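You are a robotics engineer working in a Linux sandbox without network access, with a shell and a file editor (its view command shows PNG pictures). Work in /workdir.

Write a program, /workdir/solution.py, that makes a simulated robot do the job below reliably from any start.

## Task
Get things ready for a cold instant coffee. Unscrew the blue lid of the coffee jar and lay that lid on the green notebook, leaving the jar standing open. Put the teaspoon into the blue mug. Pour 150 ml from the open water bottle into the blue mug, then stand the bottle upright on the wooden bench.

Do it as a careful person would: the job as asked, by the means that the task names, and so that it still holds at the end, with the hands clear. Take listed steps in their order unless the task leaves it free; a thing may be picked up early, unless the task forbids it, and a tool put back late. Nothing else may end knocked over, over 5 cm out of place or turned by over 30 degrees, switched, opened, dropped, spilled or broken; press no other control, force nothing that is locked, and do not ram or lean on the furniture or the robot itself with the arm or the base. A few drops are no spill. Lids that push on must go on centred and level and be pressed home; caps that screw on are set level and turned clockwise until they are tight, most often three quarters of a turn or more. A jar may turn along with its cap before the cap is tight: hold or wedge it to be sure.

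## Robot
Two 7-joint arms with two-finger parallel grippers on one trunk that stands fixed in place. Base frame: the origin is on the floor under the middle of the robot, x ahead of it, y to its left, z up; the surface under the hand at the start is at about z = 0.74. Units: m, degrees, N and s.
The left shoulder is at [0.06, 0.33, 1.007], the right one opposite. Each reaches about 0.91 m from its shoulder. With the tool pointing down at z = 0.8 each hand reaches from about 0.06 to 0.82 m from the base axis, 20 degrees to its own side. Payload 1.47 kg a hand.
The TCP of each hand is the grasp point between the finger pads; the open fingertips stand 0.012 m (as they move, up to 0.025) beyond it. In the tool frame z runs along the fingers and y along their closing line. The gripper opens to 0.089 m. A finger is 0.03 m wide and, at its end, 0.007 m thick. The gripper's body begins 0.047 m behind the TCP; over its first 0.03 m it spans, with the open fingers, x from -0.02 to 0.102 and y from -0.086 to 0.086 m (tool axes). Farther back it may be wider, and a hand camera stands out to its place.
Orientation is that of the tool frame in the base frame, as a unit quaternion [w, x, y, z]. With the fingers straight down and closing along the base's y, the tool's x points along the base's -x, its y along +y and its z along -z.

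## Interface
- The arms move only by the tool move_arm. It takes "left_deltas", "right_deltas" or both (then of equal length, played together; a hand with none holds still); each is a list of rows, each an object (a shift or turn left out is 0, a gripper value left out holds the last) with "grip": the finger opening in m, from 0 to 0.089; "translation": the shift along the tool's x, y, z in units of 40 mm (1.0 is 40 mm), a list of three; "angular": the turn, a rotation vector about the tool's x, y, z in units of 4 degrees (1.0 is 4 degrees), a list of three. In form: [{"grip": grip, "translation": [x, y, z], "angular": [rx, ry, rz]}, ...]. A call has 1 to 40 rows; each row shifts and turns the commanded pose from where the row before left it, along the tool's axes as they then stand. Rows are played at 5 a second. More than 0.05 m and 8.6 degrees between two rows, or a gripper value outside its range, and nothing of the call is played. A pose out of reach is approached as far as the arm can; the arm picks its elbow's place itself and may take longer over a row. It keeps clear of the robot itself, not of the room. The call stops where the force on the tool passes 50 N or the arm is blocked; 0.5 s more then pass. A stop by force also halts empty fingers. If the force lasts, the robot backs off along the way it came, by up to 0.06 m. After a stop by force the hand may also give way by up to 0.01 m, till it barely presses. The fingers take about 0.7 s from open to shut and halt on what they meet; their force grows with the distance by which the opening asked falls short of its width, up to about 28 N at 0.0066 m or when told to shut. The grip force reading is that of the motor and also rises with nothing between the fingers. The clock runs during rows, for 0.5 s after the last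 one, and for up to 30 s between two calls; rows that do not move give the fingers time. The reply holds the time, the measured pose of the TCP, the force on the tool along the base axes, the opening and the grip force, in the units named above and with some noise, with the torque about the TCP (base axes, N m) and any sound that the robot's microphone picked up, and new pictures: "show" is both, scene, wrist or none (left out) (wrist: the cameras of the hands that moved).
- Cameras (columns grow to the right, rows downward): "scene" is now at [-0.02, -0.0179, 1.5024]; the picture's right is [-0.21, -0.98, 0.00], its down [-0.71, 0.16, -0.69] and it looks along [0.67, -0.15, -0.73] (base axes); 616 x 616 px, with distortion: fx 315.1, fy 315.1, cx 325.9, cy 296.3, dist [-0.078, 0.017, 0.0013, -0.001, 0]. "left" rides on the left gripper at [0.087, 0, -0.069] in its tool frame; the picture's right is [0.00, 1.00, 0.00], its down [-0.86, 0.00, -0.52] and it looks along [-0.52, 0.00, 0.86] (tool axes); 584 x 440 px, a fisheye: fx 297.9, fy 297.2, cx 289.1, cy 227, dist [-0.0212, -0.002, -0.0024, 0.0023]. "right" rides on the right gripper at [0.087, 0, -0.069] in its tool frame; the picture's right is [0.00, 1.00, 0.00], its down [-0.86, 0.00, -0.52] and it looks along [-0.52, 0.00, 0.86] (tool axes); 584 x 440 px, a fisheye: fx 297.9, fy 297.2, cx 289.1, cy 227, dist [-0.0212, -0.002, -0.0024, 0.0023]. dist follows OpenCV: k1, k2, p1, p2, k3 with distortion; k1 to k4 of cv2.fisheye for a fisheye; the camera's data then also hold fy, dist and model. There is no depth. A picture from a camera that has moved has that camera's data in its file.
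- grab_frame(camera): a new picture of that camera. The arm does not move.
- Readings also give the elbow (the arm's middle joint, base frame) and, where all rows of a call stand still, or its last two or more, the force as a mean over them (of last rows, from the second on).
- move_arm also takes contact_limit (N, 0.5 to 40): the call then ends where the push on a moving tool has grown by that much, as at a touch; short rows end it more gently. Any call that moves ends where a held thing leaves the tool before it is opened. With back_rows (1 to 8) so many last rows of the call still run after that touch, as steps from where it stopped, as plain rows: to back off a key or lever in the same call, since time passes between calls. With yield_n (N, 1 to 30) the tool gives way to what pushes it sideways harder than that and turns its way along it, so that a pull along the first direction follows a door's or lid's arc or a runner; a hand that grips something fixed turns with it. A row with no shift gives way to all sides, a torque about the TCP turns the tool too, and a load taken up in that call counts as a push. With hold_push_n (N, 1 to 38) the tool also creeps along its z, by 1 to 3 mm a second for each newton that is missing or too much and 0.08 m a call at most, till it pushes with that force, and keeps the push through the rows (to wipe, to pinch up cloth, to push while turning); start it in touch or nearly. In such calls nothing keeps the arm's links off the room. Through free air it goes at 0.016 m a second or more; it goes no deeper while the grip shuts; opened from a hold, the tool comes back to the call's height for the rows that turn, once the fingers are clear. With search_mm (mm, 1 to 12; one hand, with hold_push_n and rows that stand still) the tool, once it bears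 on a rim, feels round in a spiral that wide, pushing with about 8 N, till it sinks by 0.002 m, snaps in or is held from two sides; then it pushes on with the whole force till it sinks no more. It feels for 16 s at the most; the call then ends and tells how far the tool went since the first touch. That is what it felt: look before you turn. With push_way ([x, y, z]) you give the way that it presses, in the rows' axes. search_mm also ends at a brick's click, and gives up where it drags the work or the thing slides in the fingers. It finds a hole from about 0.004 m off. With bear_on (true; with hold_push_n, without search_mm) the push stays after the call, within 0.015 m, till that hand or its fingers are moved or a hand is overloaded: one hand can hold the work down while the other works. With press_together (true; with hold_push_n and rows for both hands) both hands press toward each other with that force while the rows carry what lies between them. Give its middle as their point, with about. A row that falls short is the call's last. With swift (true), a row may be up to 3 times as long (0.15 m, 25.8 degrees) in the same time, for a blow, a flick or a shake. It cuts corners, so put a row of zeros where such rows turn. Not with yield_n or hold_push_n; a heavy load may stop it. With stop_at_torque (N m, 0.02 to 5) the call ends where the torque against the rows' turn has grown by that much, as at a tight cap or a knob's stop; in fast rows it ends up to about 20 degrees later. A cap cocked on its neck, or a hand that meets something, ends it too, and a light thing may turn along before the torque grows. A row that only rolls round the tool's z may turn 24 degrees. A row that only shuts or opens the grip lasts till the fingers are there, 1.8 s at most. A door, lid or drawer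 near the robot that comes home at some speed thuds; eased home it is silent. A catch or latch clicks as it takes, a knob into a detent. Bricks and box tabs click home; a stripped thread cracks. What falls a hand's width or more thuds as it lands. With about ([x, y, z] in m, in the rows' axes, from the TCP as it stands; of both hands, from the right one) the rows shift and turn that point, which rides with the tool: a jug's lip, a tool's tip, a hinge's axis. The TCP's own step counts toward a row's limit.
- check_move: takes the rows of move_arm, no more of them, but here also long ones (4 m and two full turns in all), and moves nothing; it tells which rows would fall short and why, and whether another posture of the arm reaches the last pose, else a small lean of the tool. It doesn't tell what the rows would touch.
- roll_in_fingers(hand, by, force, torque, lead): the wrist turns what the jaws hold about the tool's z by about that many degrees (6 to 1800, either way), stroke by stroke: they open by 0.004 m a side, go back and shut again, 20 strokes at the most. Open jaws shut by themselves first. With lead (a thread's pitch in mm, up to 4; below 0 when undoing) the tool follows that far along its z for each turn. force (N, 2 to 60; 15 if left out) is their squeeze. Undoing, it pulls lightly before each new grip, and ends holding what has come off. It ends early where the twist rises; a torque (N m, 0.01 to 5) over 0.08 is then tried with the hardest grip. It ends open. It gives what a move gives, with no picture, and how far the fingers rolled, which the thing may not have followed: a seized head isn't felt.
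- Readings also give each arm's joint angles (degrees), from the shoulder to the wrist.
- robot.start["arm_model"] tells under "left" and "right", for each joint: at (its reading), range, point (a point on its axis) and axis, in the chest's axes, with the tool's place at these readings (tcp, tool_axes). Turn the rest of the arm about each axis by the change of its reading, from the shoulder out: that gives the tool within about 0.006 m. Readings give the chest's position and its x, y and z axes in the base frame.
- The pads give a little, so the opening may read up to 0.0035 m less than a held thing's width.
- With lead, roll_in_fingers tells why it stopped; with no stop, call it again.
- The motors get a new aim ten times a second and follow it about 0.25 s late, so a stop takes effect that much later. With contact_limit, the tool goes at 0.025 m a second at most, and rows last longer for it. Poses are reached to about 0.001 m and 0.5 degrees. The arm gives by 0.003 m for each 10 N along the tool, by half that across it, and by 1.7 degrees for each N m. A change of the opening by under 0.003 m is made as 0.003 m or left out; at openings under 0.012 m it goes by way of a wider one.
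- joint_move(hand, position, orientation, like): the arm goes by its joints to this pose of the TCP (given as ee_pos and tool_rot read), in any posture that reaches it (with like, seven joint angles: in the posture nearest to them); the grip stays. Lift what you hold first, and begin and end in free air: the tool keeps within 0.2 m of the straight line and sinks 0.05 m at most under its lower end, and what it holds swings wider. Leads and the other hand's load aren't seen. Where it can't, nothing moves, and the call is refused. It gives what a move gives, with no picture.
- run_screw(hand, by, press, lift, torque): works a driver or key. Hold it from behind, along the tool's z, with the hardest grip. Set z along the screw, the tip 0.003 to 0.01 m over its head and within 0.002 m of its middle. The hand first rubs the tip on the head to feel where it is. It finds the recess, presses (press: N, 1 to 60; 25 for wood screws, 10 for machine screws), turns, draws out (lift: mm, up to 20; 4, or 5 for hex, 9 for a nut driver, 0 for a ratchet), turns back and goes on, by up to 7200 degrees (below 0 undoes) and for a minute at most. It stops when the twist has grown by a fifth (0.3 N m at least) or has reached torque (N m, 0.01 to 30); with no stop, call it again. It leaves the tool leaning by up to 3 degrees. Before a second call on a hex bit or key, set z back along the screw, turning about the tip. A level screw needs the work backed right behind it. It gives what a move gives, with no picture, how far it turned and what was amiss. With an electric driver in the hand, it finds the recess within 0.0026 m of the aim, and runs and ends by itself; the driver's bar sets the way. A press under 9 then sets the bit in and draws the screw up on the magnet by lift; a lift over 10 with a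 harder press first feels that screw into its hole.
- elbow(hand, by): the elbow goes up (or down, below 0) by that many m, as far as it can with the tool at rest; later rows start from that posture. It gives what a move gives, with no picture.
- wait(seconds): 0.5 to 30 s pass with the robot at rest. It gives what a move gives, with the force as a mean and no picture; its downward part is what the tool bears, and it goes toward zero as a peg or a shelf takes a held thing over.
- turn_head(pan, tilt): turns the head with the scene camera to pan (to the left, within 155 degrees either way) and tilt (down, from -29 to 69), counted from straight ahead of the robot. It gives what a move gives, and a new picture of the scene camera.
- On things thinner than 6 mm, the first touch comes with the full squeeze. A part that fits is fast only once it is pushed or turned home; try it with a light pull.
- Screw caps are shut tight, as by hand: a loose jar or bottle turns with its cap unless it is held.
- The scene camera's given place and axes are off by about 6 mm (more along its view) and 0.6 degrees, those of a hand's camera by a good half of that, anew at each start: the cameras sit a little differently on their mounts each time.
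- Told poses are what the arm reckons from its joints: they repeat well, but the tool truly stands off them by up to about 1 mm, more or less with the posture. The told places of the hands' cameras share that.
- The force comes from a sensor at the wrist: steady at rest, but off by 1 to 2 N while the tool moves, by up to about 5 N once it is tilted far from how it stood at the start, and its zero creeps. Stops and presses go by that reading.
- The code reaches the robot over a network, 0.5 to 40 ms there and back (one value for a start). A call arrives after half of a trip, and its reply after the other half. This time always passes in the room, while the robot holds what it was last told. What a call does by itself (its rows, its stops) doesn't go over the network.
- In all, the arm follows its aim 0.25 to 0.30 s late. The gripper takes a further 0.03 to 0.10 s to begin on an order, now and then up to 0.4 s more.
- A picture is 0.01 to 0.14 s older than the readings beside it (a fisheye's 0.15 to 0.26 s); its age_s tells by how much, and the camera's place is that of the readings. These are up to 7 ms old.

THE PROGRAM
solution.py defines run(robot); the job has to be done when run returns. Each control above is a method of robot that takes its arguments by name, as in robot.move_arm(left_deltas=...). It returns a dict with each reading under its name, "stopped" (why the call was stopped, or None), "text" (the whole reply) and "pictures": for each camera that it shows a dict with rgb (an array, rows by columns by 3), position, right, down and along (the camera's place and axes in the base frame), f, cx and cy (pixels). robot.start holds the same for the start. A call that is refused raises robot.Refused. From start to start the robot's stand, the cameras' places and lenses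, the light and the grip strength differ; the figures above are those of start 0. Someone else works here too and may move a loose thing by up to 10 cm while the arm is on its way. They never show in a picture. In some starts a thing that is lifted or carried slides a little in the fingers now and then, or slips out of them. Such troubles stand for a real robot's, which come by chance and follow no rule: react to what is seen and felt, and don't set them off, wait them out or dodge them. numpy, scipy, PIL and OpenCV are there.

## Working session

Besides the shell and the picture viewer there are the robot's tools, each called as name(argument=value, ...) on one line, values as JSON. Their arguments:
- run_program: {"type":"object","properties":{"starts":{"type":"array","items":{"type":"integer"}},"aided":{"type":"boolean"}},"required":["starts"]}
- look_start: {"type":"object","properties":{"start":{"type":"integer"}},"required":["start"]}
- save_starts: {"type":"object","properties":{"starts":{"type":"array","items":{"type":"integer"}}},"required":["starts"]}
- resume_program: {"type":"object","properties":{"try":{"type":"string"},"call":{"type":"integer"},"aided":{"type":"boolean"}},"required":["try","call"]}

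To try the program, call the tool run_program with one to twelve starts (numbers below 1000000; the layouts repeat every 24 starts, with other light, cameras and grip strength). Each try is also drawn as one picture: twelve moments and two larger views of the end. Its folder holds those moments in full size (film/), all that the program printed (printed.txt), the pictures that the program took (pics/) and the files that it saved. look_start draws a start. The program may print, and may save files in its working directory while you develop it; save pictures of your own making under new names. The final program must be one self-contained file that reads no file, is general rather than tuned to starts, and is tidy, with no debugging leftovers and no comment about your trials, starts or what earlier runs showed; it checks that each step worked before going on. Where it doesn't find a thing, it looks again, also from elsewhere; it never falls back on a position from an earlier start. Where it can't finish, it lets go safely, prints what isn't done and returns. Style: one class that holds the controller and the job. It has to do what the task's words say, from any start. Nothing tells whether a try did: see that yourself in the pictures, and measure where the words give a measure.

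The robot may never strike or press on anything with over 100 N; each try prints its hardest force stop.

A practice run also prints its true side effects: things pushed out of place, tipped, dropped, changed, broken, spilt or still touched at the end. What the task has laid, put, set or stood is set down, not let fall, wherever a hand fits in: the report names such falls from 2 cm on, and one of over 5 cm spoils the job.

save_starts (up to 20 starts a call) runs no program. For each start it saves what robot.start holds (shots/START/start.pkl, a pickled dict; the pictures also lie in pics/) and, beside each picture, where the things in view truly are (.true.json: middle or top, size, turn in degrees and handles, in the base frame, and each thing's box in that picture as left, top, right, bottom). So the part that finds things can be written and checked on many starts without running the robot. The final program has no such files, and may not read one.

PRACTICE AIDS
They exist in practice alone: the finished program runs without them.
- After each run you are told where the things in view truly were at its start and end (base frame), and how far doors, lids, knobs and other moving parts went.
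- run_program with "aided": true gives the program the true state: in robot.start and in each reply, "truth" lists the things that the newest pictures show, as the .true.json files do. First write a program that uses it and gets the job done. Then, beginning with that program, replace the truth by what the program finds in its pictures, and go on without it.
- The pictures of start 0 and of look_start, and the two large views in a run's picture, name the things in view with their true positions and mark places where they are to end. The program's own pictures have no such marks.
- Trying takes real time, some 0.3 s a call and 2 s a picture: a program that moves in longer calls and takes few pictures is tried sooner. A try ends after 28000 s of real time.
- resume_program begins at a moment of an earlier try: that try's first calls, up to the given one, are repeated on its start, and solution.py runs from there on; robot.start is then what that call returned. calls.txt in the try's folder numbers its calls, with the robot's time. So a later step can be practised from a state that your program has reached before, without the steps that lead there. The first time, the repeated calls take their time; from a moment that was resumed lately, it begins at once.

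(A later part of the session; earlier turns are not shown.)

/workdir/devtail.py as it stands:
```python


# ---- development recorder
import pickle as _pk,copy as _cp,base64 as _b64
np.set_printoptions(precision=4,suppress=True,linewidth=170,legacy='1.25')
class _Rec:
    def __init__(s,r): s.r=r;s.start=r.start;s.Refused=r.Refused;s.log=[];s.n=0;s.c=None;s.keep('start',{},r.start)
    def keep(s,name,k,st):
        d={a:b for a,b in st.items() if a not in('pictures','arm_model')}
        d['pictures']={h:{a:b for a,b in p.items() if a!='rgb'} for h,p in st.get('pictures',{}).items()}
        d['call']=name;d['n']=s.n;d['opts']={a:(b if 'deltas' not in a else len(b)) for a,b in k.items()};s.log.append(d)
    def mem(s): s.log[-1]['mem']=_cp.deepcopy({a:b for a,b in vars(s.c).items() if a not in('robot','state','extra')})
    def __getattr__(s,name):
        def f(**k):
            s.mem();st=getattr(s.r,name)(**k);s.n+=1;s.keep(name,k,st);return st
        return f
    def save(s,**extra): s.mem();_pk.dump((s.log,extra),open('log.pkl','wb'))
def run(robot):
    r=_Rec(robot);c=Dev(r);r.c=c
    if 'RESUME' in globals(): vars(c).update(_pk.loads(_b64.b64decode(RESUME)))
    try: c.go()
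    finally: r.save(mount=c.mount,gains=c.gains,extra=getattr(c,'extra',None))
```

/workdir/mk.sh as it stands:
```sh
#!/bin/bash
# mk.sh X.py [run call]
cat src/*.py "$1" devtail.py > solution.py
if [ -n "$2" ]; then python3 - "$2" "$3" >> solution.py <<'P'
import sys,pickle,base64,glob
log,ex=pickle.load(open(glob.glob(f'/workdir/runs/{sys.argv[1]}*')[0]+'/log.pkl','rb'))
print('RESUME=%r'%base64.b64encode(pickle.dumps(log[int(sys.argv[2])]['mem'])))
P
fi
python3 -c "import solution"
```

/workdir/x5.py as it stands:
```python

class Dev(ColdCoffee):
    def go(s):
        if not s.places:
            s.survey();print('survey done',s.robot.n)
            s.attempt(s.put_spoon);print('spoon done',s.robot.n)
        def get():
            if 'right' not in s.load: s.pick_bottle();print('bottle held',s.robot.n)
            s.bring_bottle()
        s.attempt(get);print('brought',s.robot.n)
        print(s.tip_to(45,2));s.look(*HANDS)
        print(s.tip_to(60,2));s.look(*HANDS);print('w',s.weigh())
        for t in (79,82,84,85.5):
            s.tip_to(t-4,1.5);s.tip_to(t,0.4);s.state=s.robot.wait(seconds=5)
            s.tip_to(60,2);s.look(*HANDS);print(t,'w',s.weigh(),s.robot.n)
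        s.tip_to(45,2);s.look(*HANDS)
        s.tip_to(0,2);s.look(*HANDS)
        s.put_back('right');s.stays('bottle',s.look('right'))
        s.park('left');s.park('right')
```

```bash
cd /workdir; cat src/a_head.py src/b_find.py src/c_water.py
```

```text
"""Cold instant coffee: open the jar, put the spoon into the mug and pour 150 ml of water."""
import itertools
from functools import partial
from types import SimpleNamespace

import cv2
import numpy as np
from scipy.optimize import least_squares
from scipy.spatial import cKDTree
from scipy.spatial.transform import Rotation

HANDS = ("left", "right")
OTHER = {"left": "right", "right": "left"}
SIDE = {"left": 1, "right": -1}
BENCH = 0.74
OPEN = 0.089
TRIES = 6
ABOVE_ALL = 0.965
UP = np.array([0.0, 0.0, 1.0])
CAMERA = np.array([0.087, 0.0, -0.069])
WOOD = np.array([180.0, 124.0, 52.0])
# Layers of a picture: log of blue/red, log of green/red, log of brightness, strength of edges.
TINT, GREEN, LIGHT, EDGE = range(4)


# ---------------------------------------------------------------- geometry

def turn(axis, degrees):
    return Rotation.from_euler(axis, degrees, degrees=True).as_matrix()


def aim(azimuth, pitch):
    """Tool axes with the fingers toward azimuth, pitched down, the camera on top."""
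    return turn("z", azimuth) @ turn("y", pitch) @ np.array([[0, 0, 1], [0, -1, 0], [1, 0, 0]])


def heading(azimuth):
    return turn("z", azimuth)[:, 0]


def bearing(way):
    return np.degrees(np.arctan2(way[1], way[0]))


def at(place, z):
    return np.array([place[0], place[1], z])


def shifted(pose, by):
    return pose[0] + by, pose[1]


def raised(pose, z):
    return at(pose[0], max(pose[0][2], z)), pose[1]


def backed(pose, by):
    return shifted(pose, -by * pose[1][:, 2])


def home(hand):
    return np.array([0.37, 0.26 * SIDE[hand], 1.08]), aim(180, 90)


def lookout(point, azimuth, depression, distance):
    """Tool pose whose camera sees a point from that far, looking toward azimuth and down."""
    tool = aim(azimuth, depression - 25)
    return point - distance * aim(azimuth, depression)[:, 2] - tool @ CAMERA, tool


def ramp(value, low, high):
    return np.clip((value - low) / (high - low), 0, 1)


def grid(xs, ys):
    return np.stack(np.meshgrid(xs, ys, indexing="ij"), -1)


def lifted(xy, z):
    return np.concatenate([xy, np.broadcast_to(z, xy.shape[:-1])[..., None]], -1)


def between(poses, step, angle):
    """The poses of a path of straight legs, at most step and angle apart, without its first."""
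    for (p0, r0), (p1, r1) in zip(poses, poses[1:]):
        swing = Rotation.from_matrix(r0.T @ r1).as_rotvec()
        count = int(max(np.linalg.norm(p1 - p0) / step, np.degrees(np.linalg.norm(swing)) / angle)) + 1
        for part in np.arange(1, count + 1) / count:
            yield p0 + part * (p1 - p0), r0 @ Rotation.from_rotvec(part * swing).as_matrix()


def rows_along(poses, step, angle):
    path = [poses[0], *between(poses, step, angle)]
    return [{"translation": (r0.T @ (p1 - p0) / 0.04).tolist(),
             "angular": (Rotation.from_matrix(r0.T @ r1).as_rotvec(degrees=True) / 4).tolist()}
            for (p0, r0), (p1, r1) in zip(path, path[1:])]


def box(*spans):
    """Points on the faces of a box."""
    ticks = [np.linspace(low, high, int(abs(high - low) / 0.016) + 2) for low, high in spans]
    points = np.array(list(itertools.product(*ticks)))
    return points[np.isclose(points[:, :, None], np.array(spans)).any((1, 2))]


def fingertip(gap):
    """How far the fingertips stand beyond the TCP."""
    return 0.025 - 0.013 * (gap / OPEN) ** 3


def tube(radii, heights):
    """Points on rings about the z axis."""
    angles = np.radians(np.arange(0, 360, 20))
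    return np.array([[r * np.cos(a), r * np.sin(a), z] for r, z in np.broadcast(radii, heights) for a in angles])


def hand_parts(gap):
    """Convex parts of a hand as points in its tool frame; its own camera sees the first seven."""
    tip, half = fingertip(gap), gap / 2
    jaw = [box((-0.015, 0.015), (half, half + 0.008), (tip - 0.045, tip)),
           box((-0.018, 0.018), (half, half + 0.016), (tip - 0.06, tip - 0.04)),
           box((-0.02, 0.02), (half, max(half + 0.042, 0.055)), (-0.08, tip - 0.062))]
    return jaw + [part * [1, -1, 1] for part in jaw] + [
        box((-0.03, 0.03), (-0.052, 0.052), (-0.075, -0.055)),
        box((0.04, 0.105), (-0.016, 0.016), (-0.11, -0.058)),
        tube(0.053, np.linspace(-0.15, -0.075, 6)),
        tube(0.048, np.linspace(-0.3, -0.15, 9))]


# ---------------------------------------------------------------- pictures

def project(view, points):
    """Pixels of base-frame points in a fisheye picture."""
    local = (points - view.place) @ view.axes.T
    across = np.hypot(local[..., 0], local[..., 1]) + 1e-9
    angle = np.arctan2(across, local[..., 2])
    bent = angle * np.polyval([*view.lens[::-1], 1], np.minimum(angle, 1.5) ** 2)
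    return (local[..., :2] * (bent / across)[..., None] * view.focal + view.centre).astype(np.float32)


def sample(view, points, image=None):
    """Layers of a picture at a 2-D array of points; NaN where they are not seen."""
    return cv2.remap(view.layers if image is None else image, project(view, points), None,
                     cv2.INTER_LINEAR, borderValue=(np.nan,) * 4)


def landmarks(view):
    """Features of the bench top: their places, descriptors and rays in the camera's axes."""
    corner = np.array([0.2, -0.5])
    points = lifted(corner + 0.001 * grid(np.arange(650), np.arange(1050)), BENCH + 0.005)
    light = sample(view, points)[..., LIGHT]
    rays = points - view.place
    usable = np.isfinite(light) & (-rays[..., 2] > 0.55 * np.linalg.norm(rays, axis=-1))
    usable = cv2.erode(usable.astype(np.uint8), np.ones((15, 15)))
    image = np.clip(np.exp(0.6 * np.nan_to_num(light)) * 9, 0, 255).astype(np.uint8)
    keys, marks = cv2.SIFT_create(contrastThreshold=0.015).detectAndCompute(image, usable)
    small = [i for i, key in enumerate(keys) if key.size < 14]
    places = lifted(corner + 0.001 * np.array([keys[i].pt[::-1] for i in small]), BENCH + 0.005)
    rays = (places - view.place) @ view.axes.T
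    return places, marks[small], rays / np.linalg.norm(rays, axis=1, keepdims=True)


def mount_errors(views):
    """Shift and turn of each hand's camera on its mount that make the rays of matched features meet."""
    found = [landmarks(view) for view in views]
    pairs = []
    for i, j in itertools.combinations(range(len(views)), 2):
        near = np.linalg.norm(found[i][0][:, None] - found[j][0], axis=-1) < 0.025
        for match in cv2.BFMatcher().knnMatch(found[i][1], found[j][1], 2, near.astype(np.uint8)):
            if len(match) == 2 and match[0].distance < min(0.7 * match[1].distance, 200):
                pairs.append((i, j, found[i][2][match[0].queryIdx], found[j][2][match[0].trainIdx]))
    first, second, first_rays, second_rays = map(np.array, zip(*pairs))
    owner = [HANDS.index(view.hand) for view in views]
    told_places = np.array([view.place for view in views])
    told_axes = np.array([view.axes for view in views])
    spread = np.array([0.003] * 3 + [0.006] * 3)

    def misses(x):
        x = x.reshape(-1, 6) * spread
        error = x[owner] + 0.2 * x[2:]
        places = told_places + np.einsum("ni,nij->nj", error[:, :3], told_axes)
        axes = Rotation.from_rotvec(error[:, 3:]).as_matrix() @ told_axes
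        normal = np.cross(np.einsum("ni,nij->nj", first_rays, axes[first]),
                          np.einsum("ni,nij->nj", second_rays, axes[second]))
        return 1000 * ((places[first] - places[second]) * normal).sum(1) / np.linalg.norm(normal, axis=1)

    x = np.zeros(6 * (2 + len(views)))
    for scale in (4, 2, 1, 0.6, 0.6):
        weight = 0.7 / np.hypot(1, misses(x) / scale)
        x = least_squares(lambda y: np.concatenate([weight * misses(y), y]), x, max_nfev=3).x
    return dict(zip(HANDS, x[:12].reshape(2, 6) * spread))


def white_balance(views):
    """Gains that give the lit bench its known colour in one camera's pictures."""
    points = lifted(grid(np.arange(0.23, 0.7, 0.01), np.arange(-0.35, 0.45, 0.01)), BENCH)
    pixels = np.concatenate([sample(view, points, view.rgb).reshape(-1, 3) for view in views])
    pixels = pixels[pixels.max(1) < 250]
    return WOOD / np.median(pixels[pixels[:, 1] > np.median(pixels[:, 1])], 0)


# ---------------------------------------------------------------- what the things look like
# A cue function takes a view, an array of supposed places and the width of its probes. It gives,
# for each place, a row of marks up to 1 that tell how well the picture bears that place out.

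LID_RADIUS, LID_HEIGHT, JAR_TOP = 0.033, 0.026, 0.906
MUG_RADIUS, MUG_TOP = 0.039, 0.835
BOTTLE_RADIUS, BOTTLE_TOP = 0.032, 0.953
NOTEBOOK_TOP = 0.753
SPOON_BOWL, SPOON_TIP = 0.066, 0.088
NEAR, FAR, SIDES = np.arange(-75, 76, 15), np.arange(105, 256, 15), np.array([[-90], [90]])


def around(view, places, radius, z, degrees):
    """Layers on circles about upright axes; 0 degrees faces the camera and 90 is on the outline."""
    radius, z, angle = (a.ravel() for a in np.broadcast_arrays(radius, z, np.radians(degrees)))
    offset = (view.place[:2] - places[:, :2]) @ [[1], [1j]]
    skew = np.minimum(radius / np.abs(offset), 0.9)
    spoke = (np.cos(angle) + skew + 1j * np.sqrt(1 - skew ** 2) * np.sin(angle)) / (1 + skew * np.cos(angle))
    spoke = radius * spoke * offset / np.abs(offset)
    return sample(view, lifted(places[:, None, :2] + np.stack([spoke.real, spoke.imag], -1), z))


def step(view, places, radius, z, degrees, out, up):
    """Layers just within a circular edge, less those just beyond it."""
    return (around(view, places, radius - out, z - up, degrees)
            - around(view, places, radius + out, z + up, degrees))


def lid_cues(view, places, width, top=JAR_TOP):
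    edges = [step(view, places, LID_RADIUS, top, FAR if view.place[2] > top else NEAR, width, width),
             step(view, places, LID_RADIUS, top - np.array([0.005, 0.012, 0.02]), SIDES, 1.4 * width, 0),
             step(view, places, LID_RADIUS, top - LID_HEIGHT, NEAR, width, -width)]
    fill = around(view, places, np.array([[0.008], [0.022]]), top - 0.008, np.arange(0, 360, 45))
    return [np.tanh(np.hstack(edges)[..., TINT] / 0.8), ramp(fill[..., TINT], -0.5, -0.1)]


def mug_cues(view, places, width):
    outline = [step(view, places, MUG_RADIUS + 0.0005, MUG_TOP, FAR, width, width),
               step(view, places, MUG_RADIUS + 0.0005, np.array([0.78, 0.795, 0.81, 0.825]), SIDES, 1.4 * width, 0)]
    rim = step(view, places, MUG_RADIUS - 0.003, MUG_TOP, NEAR, width, -width)
    wall = around(view, places, MUG_RADIUS, np.array([[0.785], [0.81]]), NEAR[2:-2])
    mouth = around(view, places, 0.025, MUG_TOP, np.arange(0, 360, 45))
    return [np.tanh(np.hstack(outline)[..., TINT] / 0.35), np.tanh(-rim[..., TINT] / 0.5),
            ramp(wall[..., TINT], -1.0, -0.6), ramp(mouth[..., TINT], -0.1, -0.5)]


def bottle_cues(view, places, width):
    ring = around(view, places, 0.0155, 0.9385, NEAR)
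    beside = [around(view, places, 0.0155 + 3 * width, 0.9385, SIDES), around(view, places, 0.017, 0.927, NEAR[3:-3])]
    orange = np.hstack([ramp(ring[..., TINT], -1.3, -1.7), ramp(np.hstack(beside)[..., TINT], -1.7, -1.3)])
    hem = step(view, places, BOTTLE_RADIUS, 0.8005, NEAR, width, -width)
    sides = step(view, places, BOTTLE_RADIUS, np.array([0.81, 0.82, 0.83, 0.84]), SIDES, 1.4 * width, 0)
    label = around(view, places, BOTTLE_RADIUS, np.array([[0.826], [0.84]]), NEAR[1:-1:2])
    return [2 * orange - 1, np.tanh(hem[..., GREEN] / 0.15),
            np.tanh(np.abs(sides[..., GREEN]) / 0.1 + np.abs(sides[..., LIGHT]) / 0.4),
            ramp(label[..., TINT], -1.35, -0.95) * ramp(label[..., TINT], -0.2, -0.45)]


def notebook_cues(view, places, _width):
    cover = around(view, places, np.array([[0.03], [0.06], [0.085], [0.1]]), NOTEBOOK_TOP, np.arange(0, 360, 20))
    return [ramp(cover[..., GREEN], -0.15, 0.1) * ramp(cover[..., TINT], -0.1, -0.35)]


def spoon_cues(view, places, width):
    """A spoon's place is the point where its handle is pinched and the azimuth from there to its bowl."""
    def probe(along, across, z):
        along, across, z = (a.ravel() for a in np.broadcast_arrays(along, across, z))
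        spoke = (SPOON_BOWL + along + 1j * across) * np.exp(1j * np.radians(places[:, 2:]))
        return sample(view, lifted(places[:, None, :2] + np.stack([spoke.real, spoke.imag], -1), z))

    def outline(inner, outer, beside):
        return np.tanh(np.abs(inner - outer)[..., LIGHT] / 0.25) + 0.5 * inner[..., EDGE] - 1.5 * beside[..., EDGE]

    angles = np.radians(np.arange(-150, 151, 20))
    bowl = [probe((0.022 + grown) * np.cos(angles), (0.0148 + grown) * np.sin(angles), 0.751)
            for grown in (-width, width, 0.016)]
    along = np.linspace(-0.036, -0.114, 10)
    z = np.interp(along, [-0.118, -0.022], [0.743, 0.754])
    half = np.interp(along, [-0.118, -0.022], [0.0045, 0.003])
    handle = [probe(along, np.array([[-1], [1]]) * (half + grown), z) for grown in (-width, width, 0.016)]
    steel = ramp(probe(0.017 * np.cos(angles), 0.011 * np.sin(angles), 0.75)[..., TINT], -1.2, -0.9)
    greyer = np.tanh((handle[0] - handle[2])[..., TINT] / 0.15)
    return [outline(*bowl) / 1.5, steel, outline(*handle) / 1.5 + 0.35 * greyer]


def rate(cues, views, places, width):
    """Mark of each place: the weakest kind of cue counts most, and what is out of sight counts little."""
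    kinds = [np.hstack(kind) for kind in zip(*(cues(view, places, width) for view in views))]
    marks = [np.nansum(kind, 1) / np.maximum(np.isfinite(kind).sum(1), 0.5 * kind.shape[1]) for kind in kinds]
    return 0.65 * np.mean(marks, 0) + 0.35 * np.min(marks, 0)


def best_place(cues, views, places):
    """The best of the supposed places, refined, and its mark."""
    marks = rate(cues, views, places, 0.003)
    size = places.shape[1]
    offsets = np.array(list(itertools.product(range(-2, 3), repeat=size))) * [1, 1, 700][:size]
    for kept, spacing, width in ((16, 0.0017, 0.002), (4, 0.0008, 0.0013), (1, 0.0004, 0.0013)):
        places = (places[np.argsort(-marks)[:kept], None] + spacing * offsets).reshape(-1, size)
        marks = rate(cues, views, places, width)
    place = np.average(places, 0, np.exp((marks - marks.max()) / 0.01))
    return place, rate(cues, views, place[None], 0.002)[0]


def locate(cues, views, middle, reach):
    """Searches the square of that reach about a point for a thing; gives its place and mark."""
    if cues is spoon_cues:
        middle = middle[:2] + SPOON_BOWL * heading(middle[2])[:2]
    xs, ys = (np.arange(max(c - reach, low), min(c + reach, high), 0.005)
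              for c, low, high in zip(middle, (0.21, -0.48), (0.78, 0.5)))
    places = grid(xs, ys).reshape(-1, 2)
    if cues is spoon_cues:
        def bowl_cues(*args):
            return spoon_cues(*args)[:2]
        bowls = places[np.argsort(-rate(bowl_cues, views, lifted(places - [SPOON_BOWL, 0], 0.0), 0.003))[:300]]
        places = np.vstack([lifted(bowls - SPOON_BOWL * heading(azimuth)[:2], azimuth) for azimuth in range(-180, 180, 4)])
    return best_place(cues, views, places)


def handle_azimuth(views, mug):
    """Where the mug's handle points: its blue bow lies in a plane through the mug's axis."""
    azimuths = np.arange(-180, 180, 5)
    bow = np.array([[0.052, 0.818], [0.062, 0.815], [0.069, 0.807], [0.072, 0.795], [0.069, 0.783], [0.06, 0.773]])
    points = np.array([[at(mug, z) + r * heading(azimuth) for r, z in bow] for azimuth in azimuths])
    blue = np.hstack([ramp(sample(view, points)[..., TINT], -1.0, -0.3) for view in views])
    marks = blue - np.maximum(np.roll(blue, 4, 0), np.roll(blue, -4, 0))
    return azimuths[np.argmax(np.nansum(marks, 1) / (np.isfinite(marks).sum(1) + 3))]


def clutter(views):
    """Middles of the 1 cm cells of the bench where edges crowd in all pictures: low things lie there."""
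    points = lifted(grid(np.arange(0.22, 0.78, 0.002), np.arange(-0.5, 0.6, 0.002)), BENCH + 0.015)
    crowding = []
    for view in views:
        light = np.log(np.exp(sample(view, points)[..., LIGHT]) + 25)
        edges = np.hypot(*np.gradient(light)) > 0.06
        crowding.append(np.where(np.isfinite(light), cv2.blur(1.0 * edges, (17, 17)), np.nan))
    crowding = np.array(crowding)[:, 2::5, 2::5]
    crowded = (crowding > 0.3).sum(0) > 0.6 * np.isfinite(crowding).sum(0) + 0.5
    crowded = cv2.morphologyEx(crowded.astype(np.uint8), cv2.MORPH_OPEN, np.ones((3, 3)))
    return points[2::5, 2::5][crowded > 0][:, :2]


CUES = {"jar": lid_cues, "mug": mug_cues, "bottle": bottle_cues, "notebook": notebook_cues, "spoon": spoon_cues}
# Upright cylinders that enclose each thing: x and y from its place, radius and top.
SHAPES = {"jar": [(0, 0, 0.041, 0.885), (0, 0, 0.034, JAR_TOP)],
          "mug": [(0, 0, 0.04, MUG_TOP)],
          "bottle": [(0, 0, 0.033, 0.89), (0, 0, 0.024, 0.92), (0, 0, 0.016, BOTTLE_TOP)],
          "notebook": [(x, y, 0.05, NOTEBOOK_TOP) for x in (-0.035, 0.035) for y in (-0.065, 0, 0.065)],
          "spoon": [(0, 0, 0.03, 0.755)],
          "lid": [(0, 0, 0.034, NOTEBOOK_TOP + LID_HEIGHT)]}


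# ---------------------------------------------------------------- water
# Outer radius of the bottle by the height of the standing bottle.
BOTTLE_WALL = np.array([[0.74, 0.032], [0.872, 0.032], [0.88, 0.03], [0.89, 0.027], [0.9, 0.0235], [0.91, 0.02],
                        [0.92, 0.016], [0.93, 0.0128], [BOTTLE_TOP, 0.012]]).T
BOTTLE_GRASP = 0.85
LIP = np.array([0.011, 0, BOTTLE_TOP])


def bottle_radius(z):
    return np.interp(z, *BOTTLE_WALL)


def bottle_holds(tilt, level=None):
    """Millilitres in the bottle up to a level, or else up to its lip when it is tipped by tilt."""
    z = np.arange(0.7445, BOTTLE_TOP, 0.0005)
    radius = bottle_radius(z) - 0.0006
    shore = LIP[0] + (z - (level or BOTTLE_TOP)) / np.tan(np.radians(max(tilt, 0.01)))
    angle = np.arccos(np.clip(shore / radius, -1, 1))
    return 500 * np.sum(radius ** 2 * (angle - np.sin(2 * angle) / 2))


def tipped(mug, azimuth, tilt, held):
    """Tool pose that tips the bottle toward azimuth, as low as it can be beside or over the mug."""
    back = 0.008 + 0.08 * ramp(tilt, 66, 20)
    axes = turn("z", azimuth) @ turn("y", tilt)
    z = np.arange(BENCH, BOTTLE_TOP, 0.002)
    ahead, _, up = turn("y", tilt) @ (np.stack([bottle_radius(z), 0 * z, z], 1) - LIP).T
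    floor = np.interp(back - ahead, [0.047, 0.062], [MUG_TOP + 0.011, BENCH + 0.024])
    lip = at(mug, max((floor - up).max(), MUG_TOP + 0.021)) - back * heading(azimuth)
    return lip + axes @ (held[0] - LIP), axes @ held[1]
```

```bash
cd /workdir; cat src/m_core.py src/n_plan.py
```

```text
class ColdCoffee:
    def __init__(self, robot):
        self.robot = robot
        self.state = robot.start
        self.mount = {hand: np.zeros(6) for hand in HANDS}
        self.gains = {hand: np.ones(3) for hand in HANDS}
        self.load = {}
        self.places = {}
        self.cues = dict(CUES)
        self.shapes = dict(SHAPES)
        self.lid_top = JAR_TOP
        self.stem = None
        self.clutter = np.empty((0, 2))

    # ------------------------------------------------------------ readings

    def pose(self, hand, state=None):
        state = state or self.state
        w, x, y, z = state[hand + "_tool_rot"]
        return np.array(state[hand + "_ee_pos"], float), Rotation.from_quat([x, y, z, w]).as_matrix()

    def gap(self, hand):
        return self.state[hand + "_finger_gap"]

    def load_parts(self, hand):
        return self.load[hand].parts if hand in self.load else []

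    def view(self, hand, state):
        """A hand camera's picture with its corrected pose; what the hands hide is blanked out."""
        picture = state["pictures"][hand]
        axes = Rotation.from_matrix([picture[name] for name in ("right", "down", "along")]).as_matrix()
        view = SimpleNamespace(
            hand=hand, lens=picture["dist"][:4],
            place=picture["position"] + self.mount[hand][:3] @ axes,
            axes=Rotation.from_rotvec(self.mount[hand][3:]).as_matrix() @ axes,
            focal=np.array([picture["f"], picture["fy"]]), centre=np.array([picture["cx"], picture["cy"]]),
            rgb=(picture["rgb"] * self.gains[hand]).astype(np.float32))
        height, width = view.rgb.shape[:2]
        hidden = np.ones((height, width), np.uint8)
        cv2.circle(hidden, (width // 2, height // 2), int(1.03 * picture["f"]), 0, -1)
        for owner in HANDS:
            place, tool = self.pose(owner, state)
            parts = hand_parts(state[owner + "_finger_gap"])
            for part in (parts[:7] if owner == hand else parts) + self.load_parts(owner):
                points = part @ tool.T + place
                points = points[(points - view.place) @ view.axes[2] > 0.005]
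                if len(points):
                    cv2.fillConvexPoly(hidden, cv2.convexHull(project(view, points).astype(np.int32)), 1)
        view.rgb[cv2.dilate(hidden, np.ones((7, 7))) > 0] = np.nan
        red, green, blue = cv2.split(np.log(cv2.GaussianBlur(view.rgb, (5, 5), 0.8) + 3))
        light = (red + 2 * green + blue) / 4
        edge = np.hypot(cv2.Sobel(light, -1, 1, 0), cv2.Sobel(light, -1, 0, 1)) / 8
        edge = cv2.GaussianBlur(ramp(edge, 0.02, 0.08), (3, 3), 0)
        view.layers = cv2.merge([blue - red, green - red, light, edge])
        return view

    # ------------------------------------------------------------ plain moves

    def play(self, rows, **options):
        """Plays lists of rows, one for each hand named; tells whether the arm was stopped."""
        count = max(map(len, rows.values()))
        for first in range(0, count, 40):
            deltas = {hand + "_deltas": (own + [{}] * (count - len(own)))[first:first + 40]
                      for hand, own in rows.items()}
            self.state = self.robot.move_arm(**deltas, **options)
            stopped = self.state["stopped"] or ""
            for hand, load in self.load.items():
                if self.gap(hand) < load.gap - 0.005 or "left the tool" in stopped and hand in rows:
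                    self.lose(hand)
            if stopped:
                return True
        return False

    def take(self, hand, name, parts):
        """Notes that a hand now holds a thing, whose convex parts are given in the tool frame."""
        self.load[hand] = SimpleNamespace(name=name, parts=parts, gap=self.gap(hand), rest=self.pose(hand),
                                          place=self.places.pop(name))

    def lose(self, hand):
        """Takes the hand away from where a thing has slipped out of it."""
        load = self.load.pop(hand)
        self.places[load.name] = np.concatenate([self.pose(hand)[0][:2], load.place[2:]])
        self.grip(hand, min(load.gap + 0.026, OPEN))
        self.move(hand, backed(self.pose(hand), 0.1), contact_limit=8)
        raise RuntimeError(f"the {load.name} has slipped out of the fingers", load.name)

    def move(self, hand, *poses, step=0.03, angle=6, **options):
        return self.play({hand: rows_along([self.pose(hand), *poses], step, angle)}, **options)

    def grip(self, hand, gap):
        self.play({hand: [{"grip": gap}]})
        return self.gap(hand)

    def snapshot(self, *hands):
        self.play({hand: [{}, {}] for hand in hands}, show="wrist")
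        return self.state

    def look(self, *hands):
        state = self.snapshot(*hands)
        return [self.view(hand, state) for hand in hands]

    def calibrate(self):
        """Looks over the bench with both hands and works out each camera's mount error and colour cast."""
        shots = [self.state]
        for y, z, azimuth, pitch in ((0.2, 1.03, 150, 75), (0.22, 1.02, 55, 58), (0.23, 1.01, 90, 35)):
            self.play({hand: rows_along([self.pose(hand), (np.array([0.43, side * y, z]),
                                                           aim(-side * azimuth, pitch))], 0.03, 6)
                       for hand, side in SIDE.items()})
            shots.append(self.snapshot(*HANDS))
        views = [self.view(hand, shot) for shot in shots for hand in HANDS]
        self.gains = {hand: white_balance([view for view in views if view.hand == hand]) for hand in HANDS}
        self.mount = mount_errors(views)
        return [self.view(hand, shot) for shot in shots for hand in HANDS]

    # ------------------------------------------------------------ planned moves

    def outline(self, hand, poses, loaded=True):
        parts = np.vstack(hand_parts(self.gap(hand)) + self.load_parts(hand) * loaded)
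        return np.vstack([parts @ tool.T + place for place, tool in poses])

    def clearance(self, hand, path, without=()):
        """Least distance of a hand and its load on a path from the bench, the things and the other hand."""
        points = self.outline(hand, [path[0], *between(path, 0.015, 6)], "load" not in without)
        other = cKDTree(self.outline(OTHER[hand], [self.pose(OTHER[hand])]))
        gaps = [other.query(points, distance_upper_bound=0.05)[0].min() - 0.01]
        points = points[points[:, 2] < 1.0]
        if "bench" not in without:
            gaps.append(points[:, 2].min(initial=1) - BENCH)
        beside = cKDTree(self.clutter).query(points[:, :2], distance_upper_bound=0.05)[0] - 0.005
        gaps.append(max(np.maximum(beside, points[:, 2] - 0.776).min(initial=1), 0.001))
        for name in self.places.keys() - without:
            for x, y, radius, top in self.shapes[name]:
                beside = np.linalg.norm(points[:, :2] - self.places[name][:2] - [x, y], axis=1) - radius
                gaps.append(np.maximum(beside, points[:, 2] - top).min(initial=1))
        return min(gaps)

    def roomiest(self, hand, paths, enough, without=()):
        """The paths that touch nothing: those with enough room in their order, then the tighter ones."""
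        tight = []
        for path in paths:
            room = self.clearance(hand, path, without)
            if room >= enough:
                yield path
            elif room > 0:
                tight.append((round(room, 3), path))
        yield from (path for _, path in sorted(tight, key=lambda pair: -pair[0]))

    def reaches(self, hand, path):
        rows = rows_along([self.pose(hand), *path], 0.2, 30)
        return "fall short" not in self.robot.check_move(**{hand + "_deltas": rows[:40]})["text"]

    def routes(self, hand, goal):
        """Ways to a pose: straight, over the top or by way of home; a load rather goes round a thing than over it."""
        here = self.pose(hand)
        yield [here, goal]
        if hand in self.load:
            middle = (here[0] + goal[0])[:2] / 2
            hub = min((self.places[name] for name in ("jar", "mug")), key=lambda place: np.linalg.norm(place - middle))
            first, last, z = bearing(here[0][:2] - hub), bearing(goal[0][:2] - hub), max(here[0][2], goal[0][2])
            for radius, turns in itertools.product((0.1, 0.14, 0.17), (-360, 360)):
                arc = np.linspace(first, first + (last - first) % turns, 7)[1:-1]
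                yield [here, raised(here, z), *((at(hub, z) + radius * heading(a), goal[1]) for a in arc), goal]
        for z in (1.02, 1.1):
            yield [here, raised(here, z), raised(goal, z), goal]
        if hand not in self.load:
            yield [here, raised(here, 1.05), home(hand), raised(goal, 1.05), goal]

    def travel(self, hand, route):
        """Follows a route: briskly above the things, slowly and feeling for contact among them."""
        poses = list(between([self.pose(hand), *route], 0.03, 6))
        for low, leg in itertools.groupby(poses, lambda pose: self.outline(hand, [pose])[:, 2].min() < ABOVE_ALL):
            here = self.pose(hand)
            if self.move(hand, *leg, step=0.031, angle=6.5, **({"contact_limit": 12} if low else {})):
                place, tool = self.pose(hand)
                self.move(hand, (place + 0.02 * UP, tool), contact_limit=12)
                raise RuntimeError(f"the {hand} arm has met something")

    def enter(self, hand, paths, without=()):
        """Takes a hand to the start of the best of these paths that the arm can follow; gives that path."""
        for _ in range(2):
            for path in self.roomiest(hand, paths, 0.009, without):
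                ends = [self.clearance(hand, [pose]) for pose in (self.pose(hand), path[0])]
                routes = self.routes(hand, path[0])
                if ends[0] <= 0:
                    routes = ([route[0], *route[1:]] for route in routes)
                for route in itertools.islice(self.roomiest(hand, routes, min(0.022, *ends) - 0.002), 4):
                    if self.reaches(hand, route[1:] + path[1:]):
                        self.travel(hand, route[1:])
                        return path
            self.state = self.robot.elbow(hand=hand, by=0.3)
        raise RuntimeError(f"the {hand} hand has no clear way")

    def park(self, hand):
        self.enter(hand, [[home(hand)]])
        self.state = self.robot.elbow(hand=hand, by=0.3)

    def lower(self, hand, by, force):
        """Lowers a hand gently until it or its load touches; tells whether it did."""
        return self.move(hand, shifted(self.pose(hand), -by * UP), step=0.0015, contact_limit=force)

    def release(self, hand, by):
        """Opens the fingers a little and draws them back."""
        self.grip(hand, min(self.load.pop(hand).gap + by, OPEN))
        self.move(hand, backed(self.pose(hand), 0.1), contact_limit=8)

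    # ------------------------------------------------------------ finding and approaching

    def watch(self, hand, place, swing=0):
        """Takes a hand to where its camera has a good view of a place."""
        self.enter(hand, [[lookout(at(place, 0.82), SIDE[hand] * (swing + change - 90), 55, distance)]
                          for distance in (0.35, 0.42) for change in (0, -20, 20, -40, 40)])

    def recognise(self, name, views, middle, reach):
        """Notes where the pictures show a thing; tells whether they show it clearly."""
        if name == "lid":
            finds = {top: locate(partial(lid_cues, top=top), views, middle, reach)
                     for top in (BENCH + LID_HEIGHT, NOTEBOOK_TOP + LID_HEIGHT, JAR_TOP + 0.004)}
            self.lid_top = max(finds, key=lambda top: finds[top][1])
            self.cues[name] = partial(lid_cues, top=self.lid_top)
        place, mark = locate(self.cues[name], views, middle, reach)
        print("recognise", name, place, round(mark, 2))
        if mark < 0.52:
            return False
        self.places[name] = place
        if name == "mug":
            self.handle = handle_azimuth(views, place)
            self.shape_mug()
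        return True

    def shape_mug(self):
        parts = [(self.handle, out, 0.009, 0.826) for out in (0.048, 0.058, 0.069)]
        if self.stem is not None:
            parts += [(self.stem, out, 0.012, 0.875) for out in (0.04, 0.055)]
        self.shapes["mug"] = SHAPES["mug"] + [(*(out * heading(a)[:2]), radius, top) for a, out, radius, top in parts]

    def find(self, name):
        """Looks for a thing with the free hands, about where it was and then from other sides and farther afield."""
        place = self.places.get(name, np.array([0.4, 0, 0]))
        hands = [hand for hand in HANDS if hand not in self.load]
        for swings, reach in (((-25, 25), 0.15), ((-55, 0, 45), 0.25), ((-70, -10, 55), 0.7)):
            views = []
            for swing in swings:
                for hand in hands:
                    self.watch(hand, place, swing)
                views += self.look(*hands)
            if self.recognise(name, views, place, reach):
                for hand in hands:
                    self.park(hand)
                return
        raise RuntimeError(f"the {name} is not to be seen")

    def stays(self, name, views):
        """Whether the pictures still show a thing where it is thought to be."""
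        place = self.places[name]
        mark = best_place(self.cues[name], views, place[None])[1]
        found, best = locate(self.cues[name], views, place, 0.045)
        print("stays", name, round(mark, 2), round(best, 2), np.round((found - place) * 1000))
        play = 0.035 if name == "notebook" else 0.009
        return best > 0.42 and (mark > best - 0.08 or np.linalg.norm((found - place)[:2]) < play)

    def approach(self, hand, name, path, step, watchers):
        """Follows a path toward a thing in short steps, looking after each; backs off if it has moved."""
        done = []
        for pose in [path[0], *between(path, step, 30)]:
            if done and self.move(hand, pose, contact_limit=8) or not self.stays(name, self.look(*watchers)):
                self.move(hand, *done[::-1], path[0], contact_limit=8)
                raise RuntimeError(f"the {name} is not where it was", name)
            done.append(pose)

    def grasp(self, hand, name, width, clear):
        """Shuts the fingers on a thing of that width; else opens them and goes back to the clear pose."""
        gap = self.gap(hand)
        if abs(self.grip(hand, 0) - width) > 0.005:
            self.grip(hand, gap)
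            self.move(hand, clear, contact_limit=8)
            raise RuntimeError(f"the {name} is not in the fingers", name)
```

```bash
cd /workdir; cat src/p_jar.py src/q_spoon.py src/r_pour.py src/s_job.py; cat off.py
```

```text
    # ------------------------------------------------------------ the jar

    def take_lid(self):
        self.take("right", "lid", [tube(LID_RADIUS + 0.002, np.array([-0.004, 0.01, 0.026]))])

    def unscrew_lid(self):
        """Holds the jar by its waist with the left hand and turns the lid off with the right one."""
        jar = self.places["jar"]
        self.places.pop("lid", None)
        self.enter("right", [[(at(jar, 1.06), aim(azimuth, 90))] for azimuth in (170, -170, 150)])
        self.play({"left": [{"grip": OPEN}], "right": [{"grip": 0.08}]})
        holds = [backed((at(jar, 0.812), aim(azimuth, 2)), 0.006) for azimuth in (-100, -110, -95, -120, -130, -140)]
        path = self.enter("left", [[backed(hold, 0.11), hold] for hold in holds], {"jar"})
        self.approach("left", "jar", path, 0.028, HANDS)
        self.grasp("left", "jar", 0.077, path[0])
        try:
            jar = self.places["jar"] = self.places["lid"] = locate(lid_cues, self.look(*HANDS), jar, 0.01)[0]
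            tool = aim(bearing(path[0][1][:, 2]) - 90, 90)
            self.move("right", (at(jar, 0.96), tool), step=0.01)
            self.move("right", (at(jar, JAR_TOP - 0.003), tool), contact_limit=6)
            self.grasp("right", "lid", 2 * LID_RADIUS, (at(jar, 1.0), tool))
            for _ in range(3):
                self.state = self.robot.roll_in_fingers(hand="right", by=-900, force=30, lead=-3, torque=2.0)
                print(self.state["text"][-90:])
                if "come off" in self.state["text"]:
                    break
            else:
                self.grip("right", 0.08)
                self.move("right", (at(jar, 1.0), tool), contact_limit=8)
                raise RuntimeError("the lid does not come off", "lid")
            self.grasp("right", "lid", 2 * LID_RADIUS, (at(jar, 1.0), tool))
            self.take_lid()
            if self.move("right", raised(self.pose("right"), 0.96), contact_limit=8):
                self.release("right", 0.015)
                raise RuntimeError("the lid still hangs on its thread", "jar")
            self.lid_top = None
        finally:
            self.grip("left", OPEN)
            self.move("left", path[0], contact_limit=8)
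        self.park("left")

    def pick_lid(self):
        """Takes a lid that lies loose from above."""
        lid = self.places["lid"]
        self.grip("right", OPEN)
        path = self.enter("right", [[(at(lid, self.lid_top + up), aim(azimuth, 90)) for up in (0.12, 0.002)]
                                    for azimuth in (180, 150, -150, 120, -120, 90)], {"lid", "notebook", "bench"})
        self.approach("right", "lid", path, 0.04, ["right"])
        self.grasp("right", "lid", 2 * LID_RADIUS, path[0])
        self.take_lid()
        self.move("right", path[0], contact_limit=8)

    def open_jar(self):
        """Takes the lid off the jar and lays it on the middle of the notebook."""
        if "right" not in self.load:
            if self.lid_top >= JAR_TOP:
                self.unscrew_lid()
            else:
                self.pick_lid()
        for _ in range(2):
            notebook = self.places["notebook"]
            path = self.enter("right", [[(at(notebook, z), aim(azimuth, 90)) for z in (0.93, 0.8)]
                                        for azimuth in (180, 150, -150, 120, 90)])
            self.recognise("notebook", self.look("right"), notebook, 0.04)
        self.places["notebook"] = notebook
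        self.approach("right", "notebook", path, 0.045, ["right"])
        self.lower("right", 0.04, 4)
        print("lid down", self.pose("right")[0])
        self.places["lid"] = notebook
        self.release("right", 0.017)
        self.move("right", path[0])
        views = self.look("right")
        self.lid_top = NOTEBOOK_TOP + LID_HEIGHT
        self.cues["lid"] = partial(lid_cues, top=self.lid_top)
        if not self.stays("lid", views):
            raise RuntimeError("the lid does not lie where it was put", "lid")
        if not self.stays("notebook", views):
            raise RuntimeError("the lid does not lie on the notebook", "notebook")
        self.park("right")

    # ------------------------------------------------------------ the spoon

    def holding_spoon(self, hand, tip, azimuth, pitch):
        """Tool pose that has the spoon's tip at a point, the spoon pointing toward azimuth and down by pitch."""
        own_tip, own_axes = self.load[hand].frame
        tool = aim(azimuth, pitch) @ own_axes.T
        return tip - tool @ own_tip, tool

    def pick_spoon(self):
        """Pinches the spoon's handle with the hand on its side and raises it until it hangs upright."""
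        spoon = self.places["spoon"]
        hand = "left" if heading(spoon[2])[1] < 0 else "right"
        self.grip(hand, 0.034)
        tools = [aim(spoon[2], pitch) for pitch in (45, 55, 65)]
        pinches = [(at(spoon, BENCH + 0.008) - tool @ [-0.015, 0, fingertip(0.034)], tool) for tool in tools]
        path = self.enter(hand, [[shifted(pinch, 0.11 * UP), pinch] for pinch in pinches], {"spoon", "bench"})
        self.approach(hand, "spoon", path, 0.04, [hand])
        self.lower(hand, 0.014, 3)
        self.move(hand, shifted(self.pose(hand), 0.001 * UP))
        self.grasp(hand, "spoon", 0.008, path[0])
        place, tool = self.pose(hand)
        tip, axes = (at(spoon, 0.752) + SPOON_TIP * heading(spoon[2]) - place) @ tool, tool.T @ aim(spoon[2], -1)
        self.take(hand, "spoon", [tip + box((-0.008, 0.002), (-0.015, 0.015), (-0.045, 0)) @ axes.T,
                                  tip + box((-0.008, 0.002), (-0.005, 0.005), (-0.14, -0.045)) @ axes.T])
        self.load[hand].frame = tip, axes
        self.move(hand, shifted((place, tool), 0.008 * UP))
        paths = []
        for back, azimuth in itertools.product((0, 0.05), (-150, 180, -120, 150, spoon[2])):
            swing = (azimuth - spoon[2] + 180) % 360 - 180
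            paths.append([self.pose(hand)])
            for part in (0.25, 0.5, 0.75, 1):
                way, pitch = spoon[2] + part * swing, 88 * part
                tip = at(spoon, 0.76) + SPOON_TIP * np.cos(np.radians(pitch)) * heading(way) - part * back * heading(spoon[2])
                paths[-1].append(self.holding_spoon(hand, tip, way, pitch))
        self.move(hand, *self.enter(hand, paths, {"bench"})[1:], step=0.008, angle=5)
        return hand

    def put_spoon(self):
        """Lowers the spoon into the mug, leans it toward the far rim and lets it go."""
        hand = next(iter(self.load), None) or self.pick_spoon()
        mug = self.places["mug"]
        self.watch(OTHER[hand], mug, 10)
        steps = ((0, 0.875, 88), (0, 0.8, 88), (0.018, 0.775, 66))
        paths = {azimuth: [self.holding_spoon(hand, at(mug, z) + out * heading(azimuth), azimuth, pitch)
                           for out, z, pitch in steps] for azimuth in (-160, 180, -140, 160, -120)}
        path = self.enter(hand, list(paths.values()), {"load", "mug"})
        self.approach(hand, "mug", path[:2], 0.026, HANDS)
        touched = self.move(hand, path[2], step=0.004, angle=3, contact_limit=3) or self.lower(hand, 0.04, 2)
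        place, tool = self.pose(hand)
        print("spoon down", touched, place + tool @ self.load[hand].frame[0])
        if not self.stays("mug", self.look(*HANDS)):
            self.move(hand, path[1], path[0], contact_limit=8)
            raise RuntimeError("the mug is not where it was", "mug")
        self.release(hand, 0.012)
        self.stem = next(azimuth for azimuth in paths if paths[azimuth] is path) + 180
        self.shape_mug()
        self.look(*HANDS)
        for each in (hand, OTHER[hand]):
            self.park(each)

    # ------------------------------------------------------------ the water

    def weigh(self):
        """What the right hand bears, in grams."""
        self.state = self.robot.wait(seconds=1.5)
        return -self.state["right_mean force"][2] / 0.00981

    def pick_bottle(self):
        """Takes the bottle from the side with the right hand and lifts it a little."""
        bottle = self.places["bottle"]
        self.watch("left", bottle, -20)
        self.grip("right", OPEN)
        holds = [(at(bottle, BOTTLE_GRASP), aim(azimuth, 4)) for azimuth in (90, 105, 75, 120, 60, 45, 30)]
        path = self.enter("right", [[backed(hold, 0.11), hold] for hold in holds], {"bottle"})
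        self.approach("right", "bottle", path, 0.028, HANDS)
        tare = self.weigh()
        self.grasp("right", "bottle", 2 * BOTTLE_RADIUS, path[0])
        z = np.arange(BENCH, BOTTLE_TOP + 0.001, 0.0106)
        points = (tube(bottle_radius(z), z) - BOTTLE_GRASP * UP) @ aim(90, 4)
        self.take("right", "bottle", np.split(points, [13 * 18, 18 * 18]))
        self.load["right"].frame = BOTTLE_GRASP * UP, aim(90, 4)
        self.move("right", shifted(path[1], 0.024 * UP), step=0.005)
        print("weight", self.weigh() - tare)
        self.look("right")

    def bring_bottle(self):
        mug = self.places["mug"]
        self.grip("left", 0.02)
        self.enter("left", [[lookout(at(mug, 0.825), azimuth, 53, 0.28)] for azimuth in (-55, -40, -70, -25)])
        if not self.stays("mug", self.look("left")):
            raise RuntimeError("the mug is not where it was", "mug")
        held = self.load["right"].frame
        ways = {azimuth: [tipped(mug, azimuth, tilt, held) for tilt in range(0, 96, 5)] for azimuth in (20, 30, 10, 40, 0, 50)}
        path = self.enter("right", list(ways.values()))
        self.azimuth = next(azimuth for azimuth in ways if ways[azimuth] is path)
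        print("pour azimuth", self.azimuth, self.state["right_joint angles"])
        self.tilt = 0
        if not self.stays("mug", self.look(*HANDS)[:1]):
            raise RuntimeError("the mug is not where it was", "mug")

    def tip_to(self, tilt, angle, **options):
        tilts = np.linspace(self.tilt, tilt, int(abs(tilt - self.tilt) / angle) + 2)
        poses = [tipped(self.places["mug"], self.azimuth, each, self.load["right"].frame) for each in tilts]
        self.tilt = tilt
        return self.play({"right": rows_along(poses, 0.03, 6)}, **options)

    def put_back(self, hand):
        """Sets what a hand holds down where it was taken from."""
        load = self.load[hand]
        place, tool = shifted(load.rest, 0.024 * UP)
        self.enter(hand, [[(place, turn("z", swing) @ tool)] for swing in (0, 15, -15, 30, -30)], {"jar"} if load.name == "lid" else ())
        self.lower(hand, 0.045, 4)
        self.places[load.name] = load.place
        self.release(hand, 0.026)

    # ------------------------------------------------------------ the job

    def attempt(self, step):
        """Does a step; after a setback, looks anew for the things that it names and takes the step up again."""
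        for left in reversed(range(TRIES)):
            try:
                return step()
            except RuntimeError as setback:
                if not left:
                    raise
                reason, *names = setback.args
                print(f"Trying again: {reason}.")
                for name in names:
                    self.find(name)

    def survey(self):
        views = self.calibrate()
        unseen = [name for name in CUES
                  if not self.recognise(name, [view for view in views if view.hand == "left" or name != "spoon"],
                                        np.array([0.5, 0, 0]), 0.7)]
        for hand in HANDS:
            self.park(hand)
        for name in unseen:
            self.find(name)
        cells = clutter(views)
        self.clutter = cells[cKDTree([place[:2] for place in self.places.values()]).query(cells)[0] > 0.1]
# offline helpers: rebuild states from saved pictures
import json,glob,pickle,cv2,numpy as np,importlib.util,sys,types,os
from scipy.spatial.transform import Rotation
np.set_printoptions(precision=4,suppress=True,linewidth=180)
def module(parts=None):
    m=types.ModuleType('s');src=''.join(open(f).read() for f in sorted(glob.glob('/workdir/src/*.py')))
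    exec(compile(src,'src','exec'),m.__dict__);return m
CT=np.array([[0,1,0],[-0.8557,0,-0.5175],[-0.5175,0,0.8557]])
def pic(f):
    f=f.replace('.png','');d=json.load(open(f+'.json'));d['rgb']=cv2.imread(f+'.png')[...,::-1].copy();return d
def state(files,gap=0.0888):
    st={'pictures':{}}
    for h,y in(('left',2),('right',-2)):
        st[h+'_ee_pos']=[0,y,3];st[h+'_tool_rot']=[1,0,0,0];st[h+'_finger_gap']=gap
    for f in files:
        h='left' if 'left' in os.path.basename(f) else 'right';d=pic(f);st['pictures'][h]=d
        M=np.array([d['right'],d['down'],d['along']]);R=Rotation.from_matrix(M.T@CT)
        st[h+'_ee_pos']=np.array(d['position'])-R.apply([0.087,0,-0.069]);x,y,z,w=R.as_quat();st[h+'_tool_rot']=[w,x,y,z]
    return st
def show(v,g=0.6):return (255*np.clip(np.nan_to_num(v.rgb,nan=0)/255,0,1)**g).astype(np.uint8)[...,::-1].copy()
def replay(run,S):
    """returns controller with the run's calibration and the list of states that have pictures"""
    log,ex=pickle.load(open(f'{run}/log.pkl','rb'))
    files={h:sorted(glob.glob(f'{run}/pics/*_{h}.png')) for h in('left','right')};k={'left':0,'right':0};out=[]
    for st in log:
        for h in('left','right'):
            if h in st['pictures']:
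                while np.abs(np.array(json.load(open(files[h][k[h]][:-3]+'json'))['position'])-st['pictures'][h]['position']).max()>2e-4:k[h]+=1
                st['pictures'][h]['rgb']=cv2.imread(files[h][k[h]])[...,::-1].copy();st['pictures'][h]['file']=files[h][k[h]];k[h]+=1
        if st['pictures']:out.append(st)
    c=S.ColdCoffee(types.SimpleNamespace(start=log[0]));c.mount=ex['mount'];c.gains=ex['gains'];c.log=log;c.extra=ex.get('extra')
    return c,out
def sideview(S,v,rgb,ax,z0=0.73,z1=0.965,w=0.05,res=0.00025,gam=0.55,prof=None):
    d=np.array([ax[0]-v.place[0],ax[1]-v.place[1],0]);d/=np.linalg.norm(d);r=np.array([d[1],-d[0],0])
    u=np.arange(-w,w,res);z=np.arange(z1,z0,-res)
    X=np.array([ax[0],ax[1],0])+u[None,:,None]*r+z[:,None,None]*np.array([0,0,1])
    im=(255*(cv2.remap(rgb,S.project(v,X),None,cv2.INTER_CUBIC)/255.)**gam).astype(np.uint8)[...,::-1].copy()
    for zz in np.arange(np.ceil(z0*100)/100,z1,0.01):
        y=int(round((z1-zz)/res));cv2.putText(im,'%.2f'%zz,(2,y+4),0,0.35,(0,255,255),1)
        for uu in np.arange(-0.04,0.041,0.01): cv2.circle(im,(int(round((uu+w)/res)),y),1,(0,0,255),-1)
    return im
def unroll(S,v,rgb,ax,rad,z0,z1,res=0.00025,span=80,gam=0.55,far=False):
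    a0=np.arctan2(v.place[1]-ax[1],v.place[0]-ax[0])+(np.pi if far else 0)
    a=a0+np.radians(np.linspace(-span,span,300));z=np.arange(z1,z0,-res);r=rad(z) if callable(rad) else rad+0*z
    X=np.stack(np.broadcast_arrays(ax[0]+r[:,None]*np.cos(a),ax[1]+r[:,None]*np.sin(a),z[:,None]),-1)
    im=(255*(cv2.remap(rgb,S.project(v,X),None,cv2.INTER_CUBIC)/255.)**gam).astype(np.uint8)[...,::-1].copy()
    for zz in np.arange(np.ceil(z0*100)/100,z1,0.01):
        y=int(round((z1-zz)/res));cv2.putText(im,'%.2f'%zz,(2,y+4),0,0.35,(0,255,255),1)
        for x in(75,150,225):cv2.circle(im,(x,y),1,(0,0,255),-1)
    return im
def topview(S,v,rgb,ctr,z,w=0.05,res=0.00025,gam=0.5,circles=()):
    u=np.arange(w,-w,-res);X=S.lifted(S.grid(u,u)+ctr,z)
    im=(255*(cv2.remap(rgb,S.project(v,X),None,cv2.INTER_CUBIC)/255.)**gam).astype(np.uint8)[...,::-1].copy()
    for r in circles:
        for a in np.radians(np.arange(0,360,15)):cv2.circle(im,(int(round((w+r*np.cos(a))/res)),int(round((w+r*np.sin(a))/res))),1,(0,0,255),-1)
    return im
```

```bash
cd /workdir; ./mk.sh x5.py; cat x6.py | head -30; ls runs
```

```text
class Dev(ColdCoffee):
    def rel(s,h,name):
        s.snapshot(h);p,R=s.pose(h)
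        t=[t for t in s.state['truth'] if t['name']==name]
        if not t: print(' unseen',s.state['time']);return None
        t=t[0];print(name,s.state['time'],'tcp',p,'rel mm',np.round((np.array(t['centre'])-p)*1000),t['yaw'],t['tilt'],t['foot_top_z'],'gap',s.gap(h))
        return t
    def go(s):
        T={t['name']:t for t in s.state['truth']}
        B=np.array(T['coffee jar']['centre'][:2])+[0.2,-0.02]
        s.move('right',(at(B+[0,-0.14],1.0),aim(90,40)),(at(B+[0,-0.11],0.858),aim(90,4)))
        B=np.array(s.rel('right','water bottle')['centre'][:2])
        for k in range(2):
            s.grip('right',OPEN)
            B=np.array(s.rel('right','water bottle')['centre'][:2])
            s.move('right',(at(B,0.85),aim(90,4)),step=0.01,contact_limit=5);s.grip('right',0)
            s.rel('right','water bottle')
            print(s.move('right',(at(B,0.885),aim(90,4)),step=0.005))
            for i in range(7):
                s.rel('right','water bottle')
                if s.gap('right')<0.05:break
                r=s.move('right',(at(B+[-0.06,-0.13],0.89),aim(90,4)),(at(B,0.885),aim(90,4)),step=0.012)
                if r:print(r[:70])
            else:
                s.move('right',(at(B,0.84),aim(90,4)),step=0.002,contact_limit=4)
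        s.grip('right',OPEN);s.move('right',backed(s.pose('right'),0.11),(at(B+[0,-0.2],1.05),aim(90,40)))
        J=np.array(T['coffee jar']['centre'][:2]);P=J+[-0.01,0.219]
        s.grip('left',0.036)
        for k in range(4):
004_start24
005_start2
006_start2
007_start2
008_start2
009_start2
010_start0
010_start1
010_start13
010_start2
010_start4
010_start9
011_start0
012_start0
013_start2
014_start2
015_start2
016_start0
016_start1
016_start5
017_start0
```

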